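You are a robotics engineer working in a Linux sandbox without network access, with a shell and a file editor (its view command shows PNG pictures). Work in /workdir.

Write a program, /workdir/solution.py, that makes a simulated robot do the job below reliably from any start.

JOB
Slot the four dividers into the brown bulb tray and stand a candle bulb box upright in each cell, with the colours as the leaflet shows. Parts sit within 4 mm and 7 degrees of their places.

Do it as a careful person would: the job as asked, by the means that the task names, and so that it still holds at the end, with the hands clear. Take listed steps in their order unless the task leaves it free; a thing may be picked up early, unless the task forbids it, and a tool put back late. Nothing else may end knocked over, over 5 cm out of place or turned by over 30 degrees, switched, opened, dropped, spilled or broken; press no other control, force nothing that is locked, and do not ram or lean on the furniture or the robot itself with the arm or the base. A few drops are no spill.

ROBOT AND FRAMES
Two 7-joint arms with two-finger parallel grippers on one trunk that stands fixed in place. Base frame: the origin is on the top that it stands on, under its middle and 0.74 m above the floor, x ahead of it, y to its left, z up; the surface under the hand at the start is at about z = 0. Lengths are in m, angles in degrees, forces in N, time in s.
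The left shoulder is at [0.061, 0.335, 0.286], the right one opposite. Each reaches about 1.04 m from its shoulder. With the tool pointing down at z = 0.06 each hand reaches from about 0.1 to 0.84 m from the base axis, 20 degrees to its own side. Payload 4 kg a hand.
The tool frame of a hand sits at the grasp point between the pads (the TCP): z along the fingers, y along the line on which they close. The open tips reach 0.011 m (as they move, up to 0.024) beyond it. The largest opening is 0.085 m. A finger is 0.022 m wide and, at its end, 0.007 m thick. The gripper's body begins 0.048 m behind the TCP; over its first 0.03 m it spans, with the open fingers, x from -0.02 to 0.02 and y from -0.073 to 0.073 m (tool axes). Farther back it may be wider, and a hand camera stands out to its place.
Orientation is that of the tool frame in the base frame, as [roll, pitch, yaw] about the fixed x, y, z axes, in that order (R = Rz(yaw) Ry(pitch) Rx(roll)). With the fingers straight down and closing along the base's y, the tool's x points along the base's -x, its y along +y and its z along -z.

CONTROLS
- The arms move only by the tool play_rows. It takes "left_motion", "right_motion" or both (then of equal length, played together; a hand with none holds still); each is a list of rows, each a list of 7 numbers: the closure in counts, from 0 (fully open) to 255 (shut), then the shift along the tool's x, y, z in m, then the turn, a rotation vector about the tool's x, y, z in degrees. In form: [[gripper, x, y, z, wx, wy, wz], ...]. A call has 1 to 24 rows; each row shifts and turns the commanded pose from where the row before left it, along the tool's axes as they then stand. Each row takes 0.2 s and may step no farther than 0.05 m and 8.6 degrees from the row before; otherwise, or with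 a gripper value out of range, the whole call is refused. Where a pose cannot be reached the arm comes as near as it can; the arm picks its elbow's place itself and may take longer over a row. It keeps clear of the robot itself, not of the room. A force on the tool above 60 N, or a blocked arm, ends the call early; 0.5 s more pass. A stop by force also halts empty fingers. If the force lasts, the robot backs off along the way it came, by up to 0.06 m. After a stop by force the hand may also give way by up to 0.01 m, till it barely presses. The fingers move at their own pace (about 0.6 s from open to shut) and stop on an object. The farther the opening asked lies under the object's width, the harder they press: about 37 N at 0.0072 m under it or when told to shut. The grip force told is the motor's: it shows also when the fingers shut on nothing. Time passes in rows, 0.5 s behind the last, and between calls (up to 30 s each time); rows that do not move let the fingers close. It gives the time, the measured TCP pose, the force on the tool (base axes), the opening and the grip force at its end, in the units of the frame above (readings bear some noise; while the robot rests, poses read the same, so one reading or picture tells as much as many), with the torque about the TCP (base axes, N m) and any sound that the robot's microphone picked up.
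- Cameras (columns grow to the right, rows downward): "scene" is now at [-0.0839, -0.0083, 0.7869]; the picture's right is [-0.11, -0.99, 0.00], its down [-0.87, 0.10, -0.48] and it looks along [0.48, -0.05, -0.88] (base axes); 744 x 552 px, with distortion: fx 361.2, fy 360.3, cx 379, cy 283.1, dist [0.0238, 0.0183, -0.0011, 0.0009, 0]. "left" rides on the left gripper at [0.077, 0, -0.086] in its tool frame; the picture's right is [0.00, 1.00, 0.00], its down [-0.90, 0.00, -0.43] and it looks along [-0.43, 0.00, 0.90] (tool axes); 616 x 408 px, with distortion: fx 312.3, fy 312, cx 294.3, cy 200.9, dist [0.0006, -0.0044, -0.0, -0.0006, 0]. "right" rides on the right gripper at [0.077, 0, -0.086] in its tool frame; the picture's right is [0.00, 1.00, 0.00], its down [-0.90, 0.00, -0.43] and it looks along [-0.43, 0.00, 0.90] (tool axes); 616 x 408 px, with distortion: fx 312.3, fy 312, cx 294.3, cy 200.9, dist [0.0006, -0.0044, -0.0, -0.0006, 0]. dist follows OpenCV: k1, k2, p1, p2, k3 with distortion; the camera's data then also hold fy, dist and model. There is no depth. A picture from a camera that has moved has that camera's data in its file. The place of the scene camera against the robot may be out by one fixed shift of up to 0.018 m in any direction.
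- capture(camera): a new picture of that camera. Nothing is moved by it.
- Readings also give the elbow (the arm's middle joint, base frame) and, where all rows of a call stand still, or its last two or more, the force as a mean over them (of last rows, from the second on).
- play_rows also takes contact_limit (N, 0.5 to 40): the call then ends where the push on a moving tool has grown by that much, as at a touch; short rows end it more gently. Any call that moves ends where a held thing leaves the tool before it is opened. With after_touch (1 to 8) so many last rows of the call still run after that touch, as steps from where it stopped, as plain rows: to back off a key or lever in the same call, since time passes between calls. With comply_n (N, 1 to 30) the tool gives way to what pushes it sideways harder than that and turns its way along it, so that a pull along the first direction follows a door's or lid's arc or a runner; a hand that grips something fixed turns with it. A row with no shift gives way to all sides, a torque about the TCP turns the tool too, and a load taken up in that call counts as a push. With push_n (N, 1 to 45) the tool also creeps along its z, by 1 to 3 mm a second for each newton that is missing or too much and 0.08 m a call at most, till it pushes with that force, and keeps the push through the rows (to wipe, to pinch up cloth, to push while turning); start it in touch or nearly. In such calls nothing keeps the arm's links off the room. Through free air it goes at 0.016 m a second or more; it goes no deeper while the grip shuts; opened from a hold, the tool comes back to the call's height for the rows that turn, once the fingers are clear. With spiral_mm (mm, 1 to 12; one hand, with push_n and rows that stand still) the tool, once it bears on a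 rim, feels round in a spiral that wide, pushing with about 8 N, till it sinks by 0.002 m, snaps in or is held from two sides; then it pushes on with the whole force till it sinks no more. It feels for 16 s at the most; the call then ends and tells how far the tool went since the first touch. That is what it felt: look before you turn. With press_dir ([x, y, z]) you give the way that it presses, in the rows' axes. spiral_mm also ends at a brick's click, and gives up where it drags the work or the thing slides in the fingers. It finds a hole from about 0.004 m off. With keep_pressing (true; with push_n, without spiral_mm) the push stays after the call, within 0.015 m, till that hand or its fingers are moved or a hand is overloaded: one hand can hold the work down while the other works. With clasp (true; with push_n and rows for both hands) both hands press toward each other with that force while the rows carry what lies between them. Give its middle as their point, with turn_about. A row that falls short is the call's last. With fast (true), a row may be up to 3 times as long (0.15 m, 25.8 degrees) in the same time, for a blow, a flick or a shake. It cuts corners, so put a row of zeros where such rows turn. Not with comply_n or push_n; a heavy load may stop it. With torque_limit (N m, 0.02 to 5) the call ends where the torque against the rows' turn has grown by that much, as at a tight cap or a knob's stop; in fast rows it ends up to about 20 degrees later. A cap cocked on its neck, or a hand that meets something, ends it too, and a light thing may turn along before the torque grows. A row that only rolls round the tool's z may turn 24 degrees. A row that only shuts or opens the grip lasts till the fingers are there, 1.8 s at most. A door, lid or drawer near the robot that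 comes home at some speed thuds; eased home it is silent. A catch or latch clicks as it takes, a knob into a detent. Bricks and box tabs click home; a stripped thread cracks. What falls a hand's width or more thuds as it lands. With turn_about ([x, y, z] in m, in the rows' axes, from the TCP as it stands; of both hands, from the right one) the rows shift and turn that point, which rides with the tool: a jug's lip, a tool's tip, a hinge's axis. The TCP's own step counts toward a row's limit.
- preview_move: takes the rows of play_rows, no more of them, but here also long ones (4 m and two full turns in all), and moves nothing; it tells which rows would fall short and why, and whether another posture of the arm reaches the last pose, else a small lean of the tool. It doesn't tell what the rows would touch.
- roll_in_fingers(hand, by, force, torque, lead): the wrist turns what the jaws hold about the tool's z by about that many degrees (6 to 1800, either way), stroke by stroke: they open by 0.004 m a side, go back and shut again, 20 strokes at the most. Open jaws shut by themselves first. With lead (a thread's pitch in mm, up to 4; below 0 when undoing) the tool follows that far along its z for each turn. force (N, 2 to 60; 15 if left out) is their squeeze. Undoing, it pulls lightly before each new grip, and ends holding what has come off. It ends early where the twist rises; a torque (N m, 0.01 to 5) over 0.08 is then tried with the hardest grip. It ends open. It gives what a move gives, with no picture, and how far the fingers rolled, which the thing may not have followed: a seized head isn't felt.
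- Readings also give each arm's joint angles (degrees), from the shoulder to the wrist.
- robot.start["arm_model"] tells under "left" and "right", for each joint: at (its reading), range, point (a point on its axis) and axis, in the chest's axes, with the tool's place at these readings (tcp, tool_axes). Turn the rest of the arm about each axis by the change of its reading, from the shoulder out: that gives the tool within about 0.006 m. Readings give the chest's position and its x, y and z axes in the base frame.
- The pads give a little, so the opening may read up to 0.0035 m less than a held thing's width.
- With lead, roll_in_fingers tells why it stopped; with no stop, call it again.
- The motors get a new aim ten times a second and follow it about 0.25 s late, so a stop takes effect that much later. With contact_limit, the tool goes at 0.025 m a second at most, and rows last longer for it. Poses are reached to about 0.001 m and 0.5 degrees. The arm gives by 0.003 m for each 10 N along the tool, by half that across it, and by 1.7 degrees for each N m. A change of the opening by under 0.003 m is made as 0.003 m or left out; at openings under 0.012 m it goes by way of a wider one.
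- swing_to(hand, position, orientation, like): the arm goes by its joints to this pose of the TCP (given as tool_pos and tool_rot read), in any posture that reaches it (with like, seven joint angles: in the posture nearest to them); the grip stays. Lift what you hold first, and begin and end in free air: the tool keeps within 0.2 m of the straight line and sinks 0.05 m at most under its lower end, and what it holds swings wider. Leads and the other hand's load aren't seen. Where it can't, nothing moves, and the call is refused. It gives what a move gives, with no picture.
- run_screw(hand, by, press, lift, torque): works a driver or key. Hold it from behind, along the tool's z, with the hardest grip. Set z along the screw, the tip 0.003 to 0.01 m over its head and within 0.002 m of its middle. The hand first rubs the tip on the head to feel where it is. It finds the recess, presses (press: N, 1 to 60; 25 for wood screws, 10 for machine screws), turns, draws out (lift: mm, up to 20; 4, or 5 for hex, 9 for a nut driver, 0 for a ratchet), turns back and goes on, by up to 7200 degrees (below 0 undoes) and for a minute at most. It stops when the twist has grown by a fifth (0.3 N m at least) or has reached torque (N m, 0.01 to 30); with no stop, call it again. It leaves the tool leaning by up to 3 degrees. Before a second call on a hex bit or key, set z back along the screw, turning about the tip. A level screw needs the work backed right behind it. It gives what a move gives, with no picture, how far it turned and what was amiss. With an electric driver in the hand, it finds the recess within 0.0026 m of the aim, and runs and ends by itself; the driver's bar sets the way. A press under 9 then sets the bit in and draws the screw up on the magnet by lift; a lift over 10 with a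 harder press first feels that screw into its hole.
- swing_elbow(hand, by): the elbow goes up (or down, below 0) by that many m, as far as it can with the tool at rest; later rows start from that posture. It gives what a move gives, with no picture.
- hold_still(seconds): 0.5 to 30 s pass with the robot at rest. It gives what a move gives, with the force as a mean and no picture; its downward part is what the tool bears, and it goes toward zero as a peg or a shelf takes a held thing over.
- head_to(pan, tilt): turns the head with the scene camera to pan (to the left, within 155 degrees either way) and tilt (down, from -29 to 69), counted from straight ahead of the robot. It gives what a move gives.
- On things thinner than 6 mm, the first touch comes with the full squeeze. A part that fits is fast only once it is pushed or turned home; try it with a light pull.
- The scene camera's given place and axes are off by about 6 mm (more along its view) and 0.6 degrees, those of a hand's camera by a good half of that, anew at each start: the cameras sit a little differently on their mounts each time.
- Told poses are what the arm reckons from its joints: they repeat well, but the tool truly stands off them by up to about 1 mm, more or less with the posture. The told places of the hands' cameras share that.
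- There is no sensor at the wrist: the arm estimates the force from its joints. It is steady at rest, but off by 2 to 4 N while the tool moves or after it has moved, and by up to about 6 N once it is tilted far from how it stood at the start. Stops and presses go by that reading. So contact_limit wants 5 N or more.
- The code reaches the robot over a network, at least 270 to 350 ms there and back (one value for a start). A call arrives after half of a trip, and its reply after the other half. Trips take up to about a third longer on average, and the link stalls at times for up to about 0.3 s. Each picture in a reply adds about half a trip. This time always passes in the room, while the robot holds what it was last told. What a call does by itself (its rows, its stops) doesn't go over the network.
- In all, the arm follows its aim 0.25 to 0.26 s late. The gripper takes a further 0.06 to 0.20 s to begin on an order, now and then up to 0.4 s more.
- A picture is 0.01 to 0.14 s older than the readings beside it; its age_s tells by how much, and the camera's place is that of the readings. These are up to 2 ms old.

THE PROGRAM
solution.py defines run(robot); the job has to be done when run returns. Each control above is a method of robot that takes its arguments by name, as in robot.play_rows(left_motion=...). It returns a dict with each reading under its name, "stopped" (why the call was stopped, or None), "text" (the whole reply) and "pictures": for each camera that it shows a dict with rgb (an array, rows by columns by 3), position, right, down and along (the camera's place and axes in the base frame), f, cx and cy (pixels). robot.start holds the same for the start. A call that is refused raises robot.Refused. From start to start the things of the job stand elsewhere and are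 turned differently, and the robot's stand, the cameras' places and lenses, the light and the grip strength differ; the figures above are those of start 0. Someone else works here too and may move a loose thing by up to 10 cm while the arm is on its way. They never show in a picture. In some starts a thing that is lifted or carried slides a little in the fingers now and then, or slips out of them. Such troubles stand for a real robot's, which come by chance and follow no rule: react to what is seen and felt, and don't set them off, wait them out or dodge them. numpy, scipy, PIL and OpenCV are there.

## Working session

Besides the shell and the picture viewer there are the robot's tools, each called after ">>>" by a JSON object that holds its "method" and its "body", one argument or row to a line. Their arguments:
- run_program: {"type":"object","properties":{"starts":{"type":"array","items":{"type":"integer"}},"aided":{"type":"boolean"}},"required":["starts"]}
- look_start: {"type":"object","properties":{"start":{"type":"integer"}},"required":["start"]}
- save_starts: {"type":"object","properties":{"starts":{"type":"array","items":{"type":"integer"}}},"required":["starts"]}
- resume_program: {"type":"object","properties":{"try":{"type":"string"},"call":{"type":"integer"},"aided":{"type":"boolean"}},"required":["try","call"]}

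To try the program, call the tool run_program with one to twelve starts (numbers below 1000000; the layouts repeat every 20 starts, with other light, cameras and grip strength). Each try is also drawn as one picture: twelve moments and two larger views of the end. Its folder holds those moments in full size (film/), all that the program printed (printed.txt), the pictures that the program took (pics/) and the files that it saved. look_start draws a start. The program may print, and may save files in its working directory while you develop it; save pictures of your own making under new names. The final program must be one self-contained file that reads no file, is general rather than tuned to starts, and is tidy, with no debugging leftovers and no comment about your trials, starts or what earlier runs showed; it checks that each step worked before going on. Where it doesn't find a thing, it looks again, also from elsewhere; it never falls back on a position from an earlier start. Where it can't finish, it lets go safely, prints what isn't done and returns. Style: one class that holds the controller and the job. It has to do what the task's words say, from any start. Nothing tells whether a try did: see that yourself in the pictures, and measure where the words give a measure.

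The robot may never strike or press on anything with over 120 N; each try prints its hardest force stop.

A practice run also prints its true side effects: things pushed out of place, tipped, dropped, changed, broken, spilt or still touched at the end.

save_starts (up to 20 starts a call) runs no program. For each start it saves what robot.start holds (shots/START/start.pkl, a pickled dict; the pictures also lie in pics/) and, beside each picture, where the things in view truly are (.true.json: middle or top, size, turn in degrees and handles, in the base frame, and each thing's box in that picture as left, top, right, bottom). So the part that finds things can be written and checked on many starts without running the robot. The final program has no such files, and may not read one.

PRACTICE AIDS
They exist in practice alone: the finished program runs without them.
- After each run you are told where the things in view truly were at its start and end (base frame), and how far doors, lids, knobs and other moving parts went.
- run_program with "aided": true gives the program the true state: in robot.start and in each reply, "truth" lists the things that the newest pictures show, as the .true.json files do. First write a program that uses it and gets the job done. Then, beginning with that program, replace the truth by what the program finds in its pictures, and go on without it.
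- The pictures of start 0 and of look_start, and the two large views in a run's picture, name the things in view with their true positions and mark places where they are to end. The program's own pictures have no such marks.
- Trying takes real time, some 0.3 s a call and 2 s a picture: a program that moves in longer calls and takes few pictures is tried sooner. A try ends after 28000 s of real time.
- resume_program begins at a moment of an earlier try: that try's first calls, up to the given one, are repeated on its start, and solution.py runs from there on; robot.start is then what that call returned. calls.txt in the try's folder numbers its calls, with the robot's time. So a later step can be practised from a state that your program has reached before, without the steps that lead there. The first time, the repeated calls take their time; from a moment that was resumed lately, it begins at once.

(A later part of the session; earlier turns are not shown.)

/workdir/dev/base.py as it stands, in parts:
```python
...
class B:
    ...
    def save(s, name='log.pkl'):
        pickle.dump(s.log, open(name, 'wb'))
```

>>> {"method": "run_program", "body": {
  "starts": [142,148,149,152,153,157,158,144,141,145]
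}}

```text
start 142: the program ran to its end; ended at 749 s after 332 calls; force stops 0; side effects: none; picture: runs/035_start142/film.png
truly, at the start (base frame, m): long divider middle [0.313, 0.149, 0.039], turned -75.0 degrees; short divider middle [0.197, 0.118, 0.039], turned -75.0 degrees; short divider middle [0.236, 0.128, 0.039], turned -75.0 degrees; short divider middle [0.274, 0.138, 0.039], turned -75.0 degrees; green candle bulb box middle [0.315, -0.373, 0.05], turned -21.0 degrees; blue candle bulb box middle [0.086, -0.216, 0.05], turned -22.0 degrees; blue candle bulb box middle [0.277, -0.273, 0.05], turned 77.0 degrees; orange candle bulb box middle [0.503, -0.342, 0.05], turned 168.0 degrees; blue candle bulb box middle [0.343, -0.307, 0.05], turned 167.0 degrees; blue candle bulb box middle [0.441, -0.55, 0.05], turned -14.0 degrees; green candle bulb box middle [0.154, -0.161, 0.05], turned -109.0 degrees; bulb tray leaflet middle [0.511, -0.028, 0.133], turned -95.0 degrees; brown bulb tray middle [0.29, -0.105, 0.04], turned -90.0 degrees; divider rack middle [0.255, 0.133, 0.013], turned -75.0 degrees
truly, at the end (base frame, m): long divider middle [0.289, -0.105, 0.042], turned -90.0 degrees; short divider middle [0.289, -0.149, 0.042], turned 0.0 degrees; short divider middle [0.289, -0.061, 0.042], turned -1.0 degrees; short divider middle [0.289, -0.105, 0.042], turned 180.0 degrees; green candle bulb box middle [0.311, -0.04, 0.063], turned 0.0 degrees; blue candle bulb box middle [0.267, -0.128, 0.063], turned 0.0 degrees; blue candle bulb box middle [0.311, -0.084, 0.063], turned 180.0 degrees; orange candle bulb box middle [0.31, -0.171, 0.063], turned -180.0 degrees; orange candle bulb box middle [0.268,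 -0.039, 0.063], turned -90.0 degrees; blue candle bulb box middle [0.268, -0.084, 0.063], turned -90.0 degrees; blue candle bulb box middle [0.31, -0.127, 0.063], turned 90.0 degrees; green candle bulb box middle [0.268, -0.171, 0.063], turned -180.0 degrees; black thumb nut middle [0.307, 0.381, 0.008], turned -90.0 degrees; blue tape roll middle [0.212, 0.385, 0.024], turned -90.0 degrees; black thumb nut middle [0.307, 0.448, 0.008], turned -90.0 degrees; grip shell middle [0.415, 0.374, 0.009], turned 0.0 degrees
Trying again: the blue box is no longer where it was
Done: the dividers and the boxes are in the tray.

start 148: the program ran to its end; ended at 683 s after 307 calls; force stops 0; side effects: none; picture: runs/035_start148/film.png
truly, at the start (base frame, m): long divider middle [0.335, 0.364, 0.039], turned -102.0 degrees; short divider middle [0.218, 0.389, 0.039], turned -102.0 degrees; short divider middle [0.257, 0.381, 0.039], turned -102.0 degrees; short divider middle [0.296, 0.373, 0.039], turned -102.0 degrees; green candle bulb box middle [0.111, -0.18, 0.05], turned -17.0 degrees; blue candle bulb box middle [0.335, -0.07, 0.05], turned -124.0 degrees; blue candle bulb box middle [0.196, 0.214, 0.05], turned -75.0 degrees; orange candle bulb box middle [0.471, -0.109, 0.05], turned -114.0 degrees; orange candle bulb box middle [0.184, -0.324, 0.05], turned -157.0 degrees; blue candle bulb box middle [0.07, -0.07, 0.05], turned 85.0 degrees; blue candle bulb box middle [0.462, 0.043, 0.05], turned 134.0 degrees; green candle bulb box middle [0.203, -0.125, 0.05], turned 56.0 degrees; grip shell middle [0.465, 0.574, 0.009], turned 0.0 degrees; brown bulb tray middle [0.34, 0.095, 0.04], turned -90.0 degrees; black thumb nut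 middle [0.357, 0.581, 0.008], turned -90.0 degrees; divider rack middle [0.276, 0.377, 0.013], turned -102.0 degrees
truly, at the end (base frame, m): long divider middle [0.34, 0.095, 0.042], turned -90.0 degrees; short divider middle [0.339, 0.051, 0.042], turned 0.0 degrees; short divider middle [0.339, 0.139, 0.042], turned -179.0 degrees; short divider middle [0.339, 0.095, 0.042], turned 180.0 degrees; green candle bulb box middle [0.318, 0.029, 0.063], turned -90.0 degrees; blue candle bulb box middle [0.361, 0.117, 0.063], turned -90.0 degrees; blue candle bulb box middle [0.318, 0.117, 0.063], turned -89.0 degrees; orange candle bulb box middle [0.36, 0.029, 0.063], turned -90.0 degrees; orange candle bulb box middle [0.318, 0.16, 0.063], turned 180.0 degrees; blue candle bulb box middle [0.319, 0.072, 0.063], turned 0.0 degrees; blue candle bulb box middle [0.361, 0.072, 0.063], turned 90.0 degrees; green candle bulb box middle [0.361, 0.16, 0.063], turned 90.0 degrees; divider rack middle [0.276, 0.377, 0.013], turned -102.0 degrees; blue tape roll middle [0.262, 0.585, 0.024], turned -90.0 degrees; black thumb nut middle [0.357, 0.581, 0.008], turned -90.0 degrees; grip shell middle [0.465, 0.574, 0.009], turned 0.0 degrees
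Done: the dividers and the boxes are in the tray.

start 149: the program ran to its end; ended at 714 s after 321 calls; force stops 0; side effects: none; picture: runs/035_start149/film.png
truly, at the start (base frame, m): long divider middle [0.263, 0.192, 0.039], turned -68.0 degrees; short divider middle [0.152, 0.147, 0.039], turned -68.0 degrees; short divider middle [0.189, 0.162, 0.039], turned -68.0 degrees; short divider middle [0.226, 0.177, 0.039], turned -68.0 degrees; green candle bulb box middle [0.164, -0.247, 0.05], turned -35.0 degrees; blue candle bulb box middle [-0.07, -0.163, 0.05], turned 37.0 degrees; blue candle bulb box middle [0.24, -0.434, 0.05], turned 87.0 degrees; orange candle bulb box middle [0.372, -0.468, 0.05], turned 137.0 degrees; orange candle bulb box middle [0.301, -0.271, 0.05], turned -169.0 degrees; blue candle bulb box middle [0.352, -0.194, 0.05], turned -65.0 degrees; blue candle bulb box middle [0.317, -0.356, 0.05], turned -115.0 degrees; green candle bulb box middle [0.082, -0.076, 0.05], turned -156.0 degrees; bulb tray leaflet middle [0.514, -0.055, 0.133], turned -90.0 degrees; brown bulb tray middle [0.24, -0.055, 0.04], turned -90.0 degrees; divider rack middle [0.208, 0.169, 0.013], turned -68.0 degrees
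truly, at the end (base frame, m): long divider middle [0.239, -0.055, 0.042], turned -90.0 degrees; short divider middle [0.239, -0.011, 0.042], turned 0.0 degrees; short divider middle [0.24, -0.098, 0.042], turned 0.0 degrees; short divider middle [0.24, -0.055, 0.042], turned -1.0 degrees; green candle bulb box middle [0.218, -0.121, 0.063], turned -90.0 degrees; blue candle bulb box middle [0.218, -0.078, 0.063], turned 0.0 degrees; blue candle bulb box middle [0.218, -0.034, 0.063], turned 90.0 degrees; orange candle bulb box middle [0.26, -0.12, 0.063], turned -90.0 degrees; orange candle bulb box middle [0.217, 0.01, 0.063], turned -89.0 degrees; blue candle bulb box middle [0.26, -0.076, 0.063], turned 1.0 degrees; blue candle bulb box middle [0.26, -0.034, 0.063], turned -90.0 degrees; green candle bulb box middle [0.261, 0.011, 0.063], turned -180.0 degrees; grip shell middle [0.365, 0.424, 0.009], turned 0.0 degrees; black thumb nut middle [0.257, 0.431, 0.008], turned -90.0 degrees; black thumb nut middle [0.257, 0.498, 0.008], turned -90.0 degrees; blue tape roll middle [0.162, 0.435, 0.024], turned -90.0 degrees
Done: the dividers and the boxes are in the tray.

start 152: the program ran to its end; ended at 835 s after 366 calls; force stops 0; side effects: none; picture: runs/035_start152/film.png
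truly, at the start (base frame, m): long divider middle [0.288, 0.235, 0.039], turned -127.0 degrees; short divider middle [0.191, 0.307, 0.039], turned -127.0 degrees; short divider middle [0.223, 0.283, 0.039], turned -127.0 degrees; short divider middle [0.256, 0.259, 0.039], turned -127.0 degrees; green candle bulb box middle [-0.03, -0.27, 0.05], turned -173.0 degrees; blue candle bulb box middle [0.236, -0.221, 0.05], turned 10.0 degrees; blue candle bulb box middle [0.252, -0.14, 0.05], turned -144.0 degrees; orange candle bulb box middle [0.359, -0.07, 0.05], turned -160.0 degrees; orange candle bulb box middle [0.154, -0.222, 0.05], turned 115.0 degrees; blue candle bulb box middle [0.354, -0.23, 0.05], turned 38.0 degrees; blue candle bulb box middle [0.179, -0.128, 0.05], turned 27.0 degrees; green candle bulb box middle [0.224, -0.349, 0.05], turned -61.0 degrees; bulb tray leaflet middle [0.511, 0.082, 0.133], turned -92.0 degrees; divider rack middle [0.239, 0.271, 0.013], turned -127.0 degrees; brown bulb tray middle [0.24, 0.045, 0.04], turned -90.0 degrees; grip shell middle [0.365, 0.524, 0.009], turned 0.0 degrees
truly, at the end (base frame, m): long divider middle [0.24, 0.046, 0.042], turned -90.0 degrees; short divider middle [0.239, 0.002, 0.042], turned -180.0 degrees; short divider middle [0.239, 0.089, 0.042], turned -179.0 degrees; short divider middle [0.239, 0.046, 0.042], turned 180.0 degrees; green candle bulb box middle [0.219, -0.021, 0.063], turned 0.0 degrees; blue candle bulb box middle [0.218, 0.024, 0.063], turned 0.0 degrees; blue candle bulb box middle [0.261, 0.067, 0.063], turned 180.0 degrees; orange candle bulb box middle [0.26, -0.021, 0.063], turned -180.0 degrees; orange candle bulb box middle [0.217, 0.111, 0.063], turned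 90.0 degrees; blue candle bulb box middle [0.26, 0.023, 0.063], turned 0.0 degrees; blue candle bulb box middle [0.218, 0.067, 0.063], turned 90.0 degrees; green candle bulb box middle [0.26, 0.111, 0.063], turned -180.0 degrees; divider rack middle [0.239, 0.271, 0.013], turned -127.0 degrees; grip shell middle [0.365, 0.524, 0.009], turned 0.0 degrees; black thumb nut middle [0.257, 0.531, 0.008], turned -90.0 degrees; blue tape roll middle [0.162, 0.535, 0.024], turned -90.0 degrees
Trying again: the short part slipped out of the fingers
Done: the dividers and the boxes are in the tray.

start 153: the program ran to its end; ended at 786 s after 343 calls; force stops 0; side effects: none; picture: runs/035_start153/film.png
truly, at the start (base frame, m): long divider middle [0.286, 0.082, 0.039], turned -80.0 degrees; short divider middle [0.168, 0.063, 0.039], turned -80.0 degrees; short divider middle [0.208, 0.069, 0.039], turned -80.0 degrees; short divider middle [0.247, 0.076, 0.039], turned -80.0 degrees; green candle bulb box middle [0.266, -0.591, 0.05], turned 61.0 degrees; blue candle bulb box middle [0.316, -0.399, 0.05], turned -175.0 degrees; orange candle bulb box middle [0.165, -0.39, 0.05], turned -81.0 degrees; orange candle bulb box middle [0.327, -0.51, 0.05], turned -114.0 degrees; blue candle bulb box middle [0.427, -0.392, 0.05], turned 45.0 degrees; blue candle bulb box middle [0.166, -0.3, 0.05], turned -70.0 degrees; green candle bulb box middle [0.235, -0.211, 0.05], turned -106.0 degrees; bulb tray leaflet middle [0.602, -0.209, 0.133], turned -90.0 degrees; brown bulb tray middle [0.34, -0.205, 0.04], turned -90.0 degrees; divider rack middle [0.227, 0.072, 0.013], turned -80.0 degrees
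truly, at the end (base frame, m): long divider middle [0.34, -0.205, 0.042], turned -90.0 degrees; short divider middle [0.34, -0.249, 0.042], turned 180.0 degrees; short divider middle [0.34, -0.162, 0.042], turned 179.0 degrees; short divider middle [0.34, -0.205, 0.042], turned 179.0 degrees; green candle bulb box middle [0.361, -0.138, 0.063], turned 180.0 degrees; blue candle bulb box middle [0.318, -0.183, 0.063], turned 0.0 degrees; blue candle bulb box middle [0.362, -0.183, 0.063], turned 179.0 degrees; orange candle bulb box middle [0.317, -0.139, 0.063], turned 180.0 degrees; orange candle bulb box middle [0.36, -0.271, 0.063], turned -90.0 degrees; blue candle bulb box middle [0.361, -0.227, 0.063], turned 90.0 degrees; blue candle bulb box middle [0.318, -0.226, 0.063], turned -179.0 degrees; green candle bulb box middle [0.319, -0.271, 0.063], turned -90.0 degrees; brown bulb tray middle [0.339, -0.205, 0.04], turned -90.0 degrees; black thumb nut middle [0.357, 0.348, 0.008], turned -90.0 degrees; brake nut middle [0.355, 0.415, 0.008], turned -90.0 degrees; blue tape roll middle [0.262, 0.285, 0.024], turned -90.0 degrees
Done: the dividers and the boxes are in the tray.

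start 157: the program ran to its end; ended at 689 s after 312 calls; force stops 0; side effects: none; picture: runs/035_start157/film.png
truly, at the start (base frame, m): long divider middle [0.42, 0.186, 0.039], turned -76.0 degrees; short divider middle [0.304, 0.157, 0.039], turned -76.0 degrees; short divider middle [0.343, 0.166, 0.039], turned -76.0 degrees; short divider middle [0.381, 0.176, 0.039], turned -76.0 degrees; green candle bulb box middle [0.376, -0.473, 0.05], turned -136.0 degrees; blue candle bulb box middle [0.139, -0.391, 0.05], turned 21.0 degrees; blue candle bulb box middle [0.269, -0.279, 0.05], turned 99.0 degrees; orange candle bulb box middle [0.367, -0.266, 0.05], turned -17.0 degrees; orange candle bulb box middle [0.128, -0.158, 0.05], turned -166.0 degrees; blue candle bulb box middle [0.591, -0.351, 0.05], turned 19.0 degrees; blue candle bulb box middle [0.455, -0.074, 0.05], turned -104.0 degrees; green candle bulb box middle [0.421, -0.396, 0.05], turned 178.0 degrees; bulb tray leaflet middle [0.602, -0.087, 0.133], turned -91.0 degrees; divider rack middle [0.362, 0.171, 0.013], turned -76.0 degrees; brown bulb tray middle [0.34, -0.105, 0.04], turned -90.0 degrees; grip shell middle [0.465, 0.374, 0.009], turned 0.0 degrees
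truly, at the end (base frame, m): long divider middle [0.34, -0.104, 0.042], turned -90.0 degrees; short divider middle [0.339, -0.105, 0.042], turned -180.0 degrees; short divider middle [0.339, -0.148, 0.042], turned -180.0 degrees; short divider middle [0.34, -0.06, 0.042], turned -180.0 degrees; green candle bulb box middle [0.36, -0.039, 0.063], turned -90.0 degrees; blue candle bulb box middle [0.318, -0.127, 0.063], turned 90.0 degrees; blue candle bulb box middle [0.361, -0.083, 0.063], turned 0.0 degrees; orange candle bulb box middle [0.36, -0.17, 0.063], turned 0.0 degrees; orange candle bulb box middle [0.318, -0.039, 0.063], turned -180.0 degrees; blue candle bulb box middle [0.318, -0.082, 0.063], turned 90.0 degrees; blue candle bulb box middle [0.36, -0.127, 0.063], turned 180.0 degrees; green candle bulb box middle [0.318, -0.17, 0.063], turned -90.0 degrees; blue tape roll middle [0.262, 0.385, 0.024], turned -90.0 degrees; black thumb nut middle [0.357, 0.381, 0.008], turned -90.0 degrees; black thumb nut middle [0.357, 0.448, 0.008], turned -90.0 degrees; grip shell middle [0.465, 0.374, 0.009], turned 0.0 degrees
Done: the dividers and the boxes are in the tray.

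start 158: the program ran to its end; ended at 700 s after 321 calls; force stops 0; side effects: none; picture: runs/035_start158/film.png
truly, at the start (base frame, m): long divider middle [0.353, 0.243, 0.039], turned -118.0 degrees; short divider middle [0.247, 0.299, 0.039], turned -118.0 degrees; short divider middle [0.283, 0.28, 0.039], turned -118.0 degrees; short divider middle [0.318, 0.261, 0.039], turned -118.0 degrees; green candle bulb box middle [0.582, -0.18, 0.05], turned 92.0 degrees; blue candle bulb box middle [0.174, -0.309, 0.05], turned -68.0 degrees; blue candle bulb box middle [0.396, -0.231, 0.05], turned -92.0 degrees; orange candle bulb box middle [0.397, -0.328, 0.05], turned 11.0 degrees; orange candle bulb box middle [0.175, -0.43, 0.05], turned -3.0 degrees; blue candle bulb box middle [0.301, -0.161, 0.05], turned 53.0 degrees; blue candle bulb box middle [0.181, -0.03, 0.05], turned 165.0 degrees; green candle bulb box middle [0.385, -0.456, 0.05], turned 177.0 degrees; bulb tray leaflet middle [0.556, 0.088, 0.133], turned -94.0 degrees; divider rack middle [0.3, 0.271, 0.013], turned -118.0 degrees; brown bulb tray middle [0.34, -0.005, 0.04], turned -90.0 degrees; grip shell middle [0.465, 0.474, 0.009], turned 0.0 degrees
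truly, at the end (base frame, m): long divider middle [0.339, -0.006, 0.042], turned -90.0 degrees; short divider middle [0.339, -0.049, 0.042], turned -180.0 degrees; short divider middle [0.339, 0.038, 0.042], turned 180.0 degrees; short divider middle [0.339, -0.006, 0.042], turned -180.0 degrees; green candle bulb box middle [0.318, -0.072, 0.063], turned -180.0 degrees; blue candle bulb box middle [0.318, -0.028, 0.063], turned -90.0 degrees; blue candle bulb box middle [0.36, -0.027, 0.063], turned 0.0 degrees; orange candle bulb box middle [0.36, -0.072, 0.063], turned 90.0 degrees; orange candle bulb box middle [0.318, 0.061, 0.063], turned 0.0 degrees; blue candle bulb box middle [0.318, 0.016, 0.063], turned 0.0 degrees; blue candle bulb box middle [0.36, 0.017, 0.063], turned 180.0 degrees; green candle bulb box middle [0.36, 0.061, 0.063], turned -90.0 degrees; blue tape roll middle [0.262, 0.485, 0.024], turned -90.0 degrees; divider rack middle [0.301, 0.271, 0.013], turned -118.0 degrees; black thumb nut middle [0.357, 0.481, 0.008], turned -90.0 degrees; grip shell middle [0.465, 0.474, 0.009], turned 0.0 degrees
Done: the dividers and the boxes are in the tray.

start 144: the program ran to its end; ended at 653 s after 285 calls; force stops 0; side effects: none; picture: runs/035_start144/film.png
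truly, at the start (base frame, m): long divider middle [0.283, 0.263, 0.039], turned -87.0 degrees; short divider middle [0.163, 0.256, 0.039], turned -87.0 degrees; short divider middle [0.203, 0.259, 0.039], turned -87.0 degrees; short divider middle [0.243, 0.261, 0.039], turned -87.0 degrees; blue candle bulb box middle [0.304, -0.226, 0.05], turned -99.0 degrees; blue candle bulb box middle [0.233, -0.032, 0.05], turned -33.0 degrees; orange candle bulb box middle [0.22, -0.174, 0.05], turned 173.0 degrees; orange candle bulb box middle [0.508, -0.235, 0.05], turned -34.0 degrees; blue candle bulb box middle [0.375, -0.286, 0.05], turned 132.0 degrees; blue candle bulb box middle [0.398, -0.367, 0.05], turned -144.0 degrees; green candle bulb box middle [0.442, -0.056, 0.05], turned -84.0 degrees; brown bulb tray middle [0.34, -0.005, 0.04], turned -90.0 degrees; bulb tray leaflet middle [0.601, 0.029, 0.133], turned -87.0 degrees; divider rack middle [0.223, 0.26, 0.013], turned -87.0 degrees; black thumb nut middle [0.357, 0.481, 0.008], turned -90.0 degrees; blue tape roll middle [0.262, 0.485, 0.024], turned -90.0 degrees
truly, at the end (base frame, m): long divider middle [0.34, -0.005, 0.042], turned -90.0 degrees; short divider middle [0.339, -0.049, 0.042], turned 0.0 degrees; short divider middle [0.34, 0.039, 0.042], turned 0.0 degrees; short divider middle [0.339, -0.005, 0.042], turned -180.0 degrees; green candle bulb box middle [0.319, -0.071, 0.063], turned 91.0 degrees; blue candle bulb box middle [0.36, -0.026, 0.063], turned 0.0 degrees; blue candle bulb box middle [0.319, -0.027, 0.063], turned 0.0 degrees; orange candle bulb box middle [0.319, 0.062, 0.063], turned -180.0 degrees; orange candle bulb box middle [0.36, -0.071, 0.063], turned -90.0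 degrees; blue candle bulb box middle [0.36, 0.017, 0.063], turned 90.0 degrees; blue candle bulb box middle [0.318, 0.017, 0.063], turned -90.0 degrees; green candle bulb box middle [0.36, 0.061, 0.063], turned 0.0 degrees; blue tape roll middle [0.262, 0.485, 0.024], turned -90.0 degrees; black thumb nut middle [0.357, 0.481, 0.008], turned -90.0 degrees; divider rack middle [0.223, 0.26, 0.013], turned -87.0 degrees; grip shell middle [0.465, 0.474, 0.009], turned 0.0 degrees
Done: the dividers and the boxes are in the tray.

start 141: the program ran to its end; ended at 719 s after 324 calls; force stops 0; side effects: none; picture: runs/035_start141/film.png
truly, at the start (base frame, m): long divider middle [0.411, 0.227, 0.039], turned -100.0 degrees; short divider middle [0.293, 0.249, 0.039], turned -100.0 degrees; short divider middle [0.333, 0.242, 0.039], turned -100.0 degrees; short divider middle [0.372, 0.235, 0.039], turned -100.0 degrees; green candle bulb box middle [0.205, -0.125, 0.05], turned -84.0 degrees; blue candle bulb box middle [0.397, 0.057, 0.05], turned 75.0 degrees; blue candle bulb box middle [0.229, -0.331, 0.05], turned -25.0 degrees; orange candle bulb box middle [0.138, -0.268, 0.05], turned 45.0 degrees; orange candle bulb box middle [0.042, -0.092, 0.05], turned -54.0 degrees; blue candle bulb box middle [0.371, -0.121, 0.05], turned -103.0 degrees; blue candle bulb box middle [0.519, -0.24, 0.05], turned -177.0 degrees; green candle bulb box middle [0.34, -0.267, 0.05], turned -6.0 degrees; bulb tray leaflet middle [0.559, 0.054, 0.133], turned -92.0 degrees; divider rack middle [0.352, 0.238, 0.013], turned -100.0 degrees; brown bulb tray middle [0.29, 0.045, 0.04], turned -90.0 degrees
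truly, at the end (base frame, m): long divider middle [0.289, 0.045, 0.042], turned -90.0 degrees; short divider middle [0.29, 0.001, 0.042], turned 180.0 degrees; short divider middle [0.29, 0.088, 0.042], turned -180.0 degrees; short divider middle [0.29, 0.044, 0.042], turned 180.0 degrees; green candle bulb box middle [0.268, -0.021, 0.063], turned 1.0 degrees; blue candle bulb box middle [0.311, 0.067, 0.063], turned 0.0 degrees; blue candle bulb box middle [0.268, 0.022, 0.063], turned 91.0 degrees; orange candle bulb box middle [0.268, 0.111, 0.063], turned 90.0 degrees; orange candle bulb box middle [0.31, -0.021, 0.063], turned -90.0 degrees; blue candle bulb box middle [0.31, 0.023, 0.063], turned -90.0 degrees; blue candle bulb box middle [0.268, 0.066, 0.063], turned -90.0 degrees; green candle bulb box middle [0.311, 0.11, 0.063], turned 0.0 degrees; divider rack middle [0.352, 0.238, 0.013], turned -100.0 degrees; black thumb nut middle [0.307, 0.531, 0.008], turned -90.0 degrees; blue tape roll middle [0.212, 0.535, 0.024], turned -90.0 degrees; grip shell middle [0.415, 0.524, 0.009], turned 0.0 degrees
Trying again: the short part slipped out of the fingers
Done: the dividers and the boxes are in the tray.

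start 145: the program ran to its end; ended at 854 s after 369 calls; force stops 0; side effects: none; picture: runs/035_start145/film.png
truly, at the start (base frame, m): long divider middle [0.278, 0.146, 0.039], turned -72.0 degrees; short divider middle [0.164, 0.109, 0.039], turned -72.0 degrees; short divider middle [0.202, 0.122, 0.039], turned -72.0 degrees; short divider middle [0.24, 0.134, 0.039], turned -72.0 degrees; green candle bulb box middle [0.146, -0.116, 0.05], turned -93.0 degrees; blue candle bulb box middle [0.289, -0.299, 0.05], turned 113.0 degrees; blue candle bulb box middle [0.189, -0.19, 0.05], turned 36.0 degrees; orange candle bulb box middle [0.232, -0.037, 0.05], turned 5.0 degrees; orange candle bulb box middle [0.44, -0.417, 0.05], turned 24.0 degrees; blue candle bulb box middle [0.426, -0.207, 0.05], turned -66.0 degrees; blue candle bulb box middle [0.291, -0.213, 0.05], turned -54.0 degrees; bulb tray leaflet middle [0.608, -0.092, 0.133], turned -87.0 degrees; brown bulb tray middle [0.34, -0.055, 0.04], turned -90.0 degrees; divider rack middle [0.221, 0.128, 0.013], turned -72.0 degrees; grip shell middle [0.465, 0.424, 0.009], turned 0.0 degrees; black thumb nut middle [0.357, 0.431, 0.008], turned -90.0 degrees
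truly, at the end (base frame, m): long divider middle [0.339, -0.054, 0.042], turned -90.0 degrees; short divider middle [0.34, -0.098, 0.042], turned 0.0 degrees; short divider middle [0.339, -0.01, 0.042], turned -180.0 degrees; short divider middle [0.34, -0.055, 0.042], turned -180.0 degrees; green candle bulb box middle [0.36, 0.011, 0.063], turned -90.0 degrees; blue candle bulb box middle [0.317, -0.034, 0.063], turned 180.0 degrees; blue candle bulb box middle [0.318, -0.077, 0.063], turned -180.0 degrees; orange candle bulb box middle [0.319, 0.011, 0.063], turned 0.0 degrees; orange candle bulb box middle [0.36, -0.12, 0.063], turned 90.0 degrees; blue candle bulb box middle [0.36, -0.076, 0.063], turned -90.0 degrees; blue candle bulb box middle [0.36, -0.032, 0.063], turned -91.0 degrees; green candle bulb box middle [0.319, -0.121, 0.063], turned 0.0 degrees; blue tape roll middle [0.262, 0.435, 0.024], turned -90.0 degrees; black thumb nut middle [0.357, 0.431, 0.008], turned -90.0 degrees; black thumb nut middle [0.357, 0.498, 0.008], turned -90.0 degrees; grip shell middle [0.465, 0.424, 0.009], turned 0.0 degrees
Trying again: the short part slipped out of the fingers
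Trying again: the short divider is no longer where it was
Done: the dividers and the boxes are in the tray.
```

```bash
cd /workdir; cmp solution.py v/clean4.py && cmp solution.py runs/035_start142/solution.py && echo "solution = the build just run"; python3 - <<'E'
import glob,os
from PIL import Image, ImageDraw
P=sorted(glob.glob('runs/035_start142/pics/*.png')); S=[i for i,p in enumerate(P) if 'scene' in p]
k=S[-1]; pick=[P[S[-2]],P[k-2],P[k-1],P[k]]
im=Image.new('RGB',(1400,240+2*150))
for i,p in enumerate(pick):
    a=Image.open(p).convert('RGB')
    if 'scene' in p: a=a.crop((200,80,560,330))
    a=a.resize((350,240)); ImageDraw.Draw(a).text((4,4),os.path.basename(p),fill=(255,0,0)); im.paste(a,(350*i,0))
for i,d in enumerate(sorted(glob.glob('runs/035_start*'))):
    f=Image.open(d+'/film.png').convert('RGB'); a=f.crop((1010,410,1230,528)).resize((280,150)); ImageDraw.Draw(a).text((4,4),d[-3:],fill=(255,255,0)); im.paste(a,(280*(i%5),240+150*(i//5)))
im.save('/tmp/o.png')
E
```

```text
solution = the build just run
```

View /tmp/o.png

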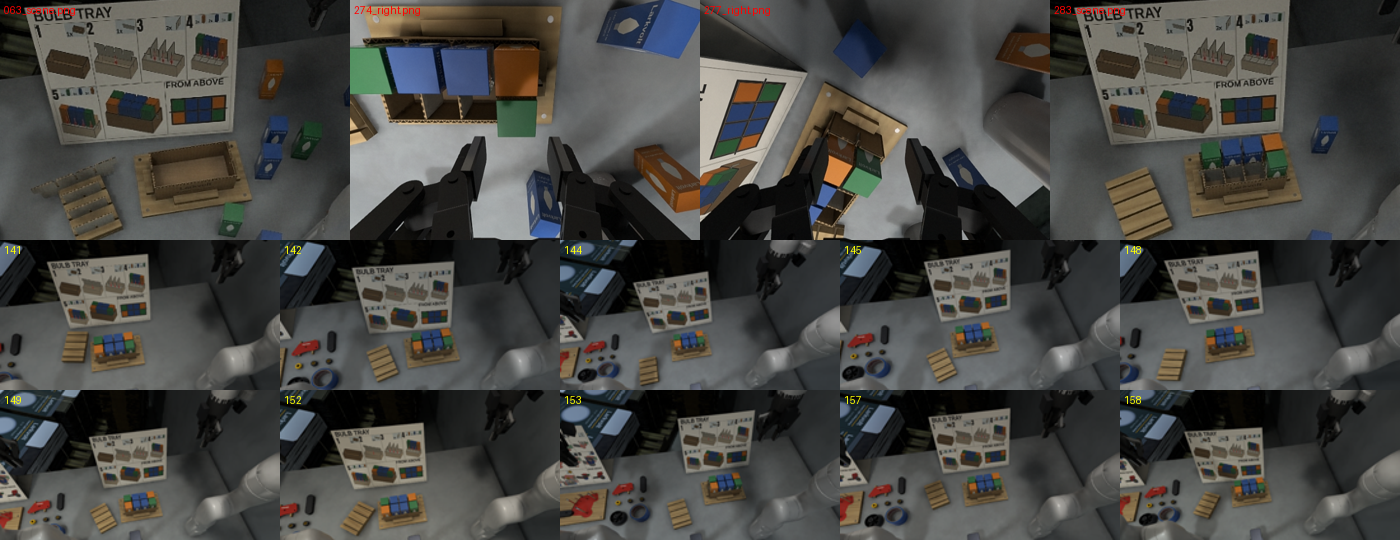

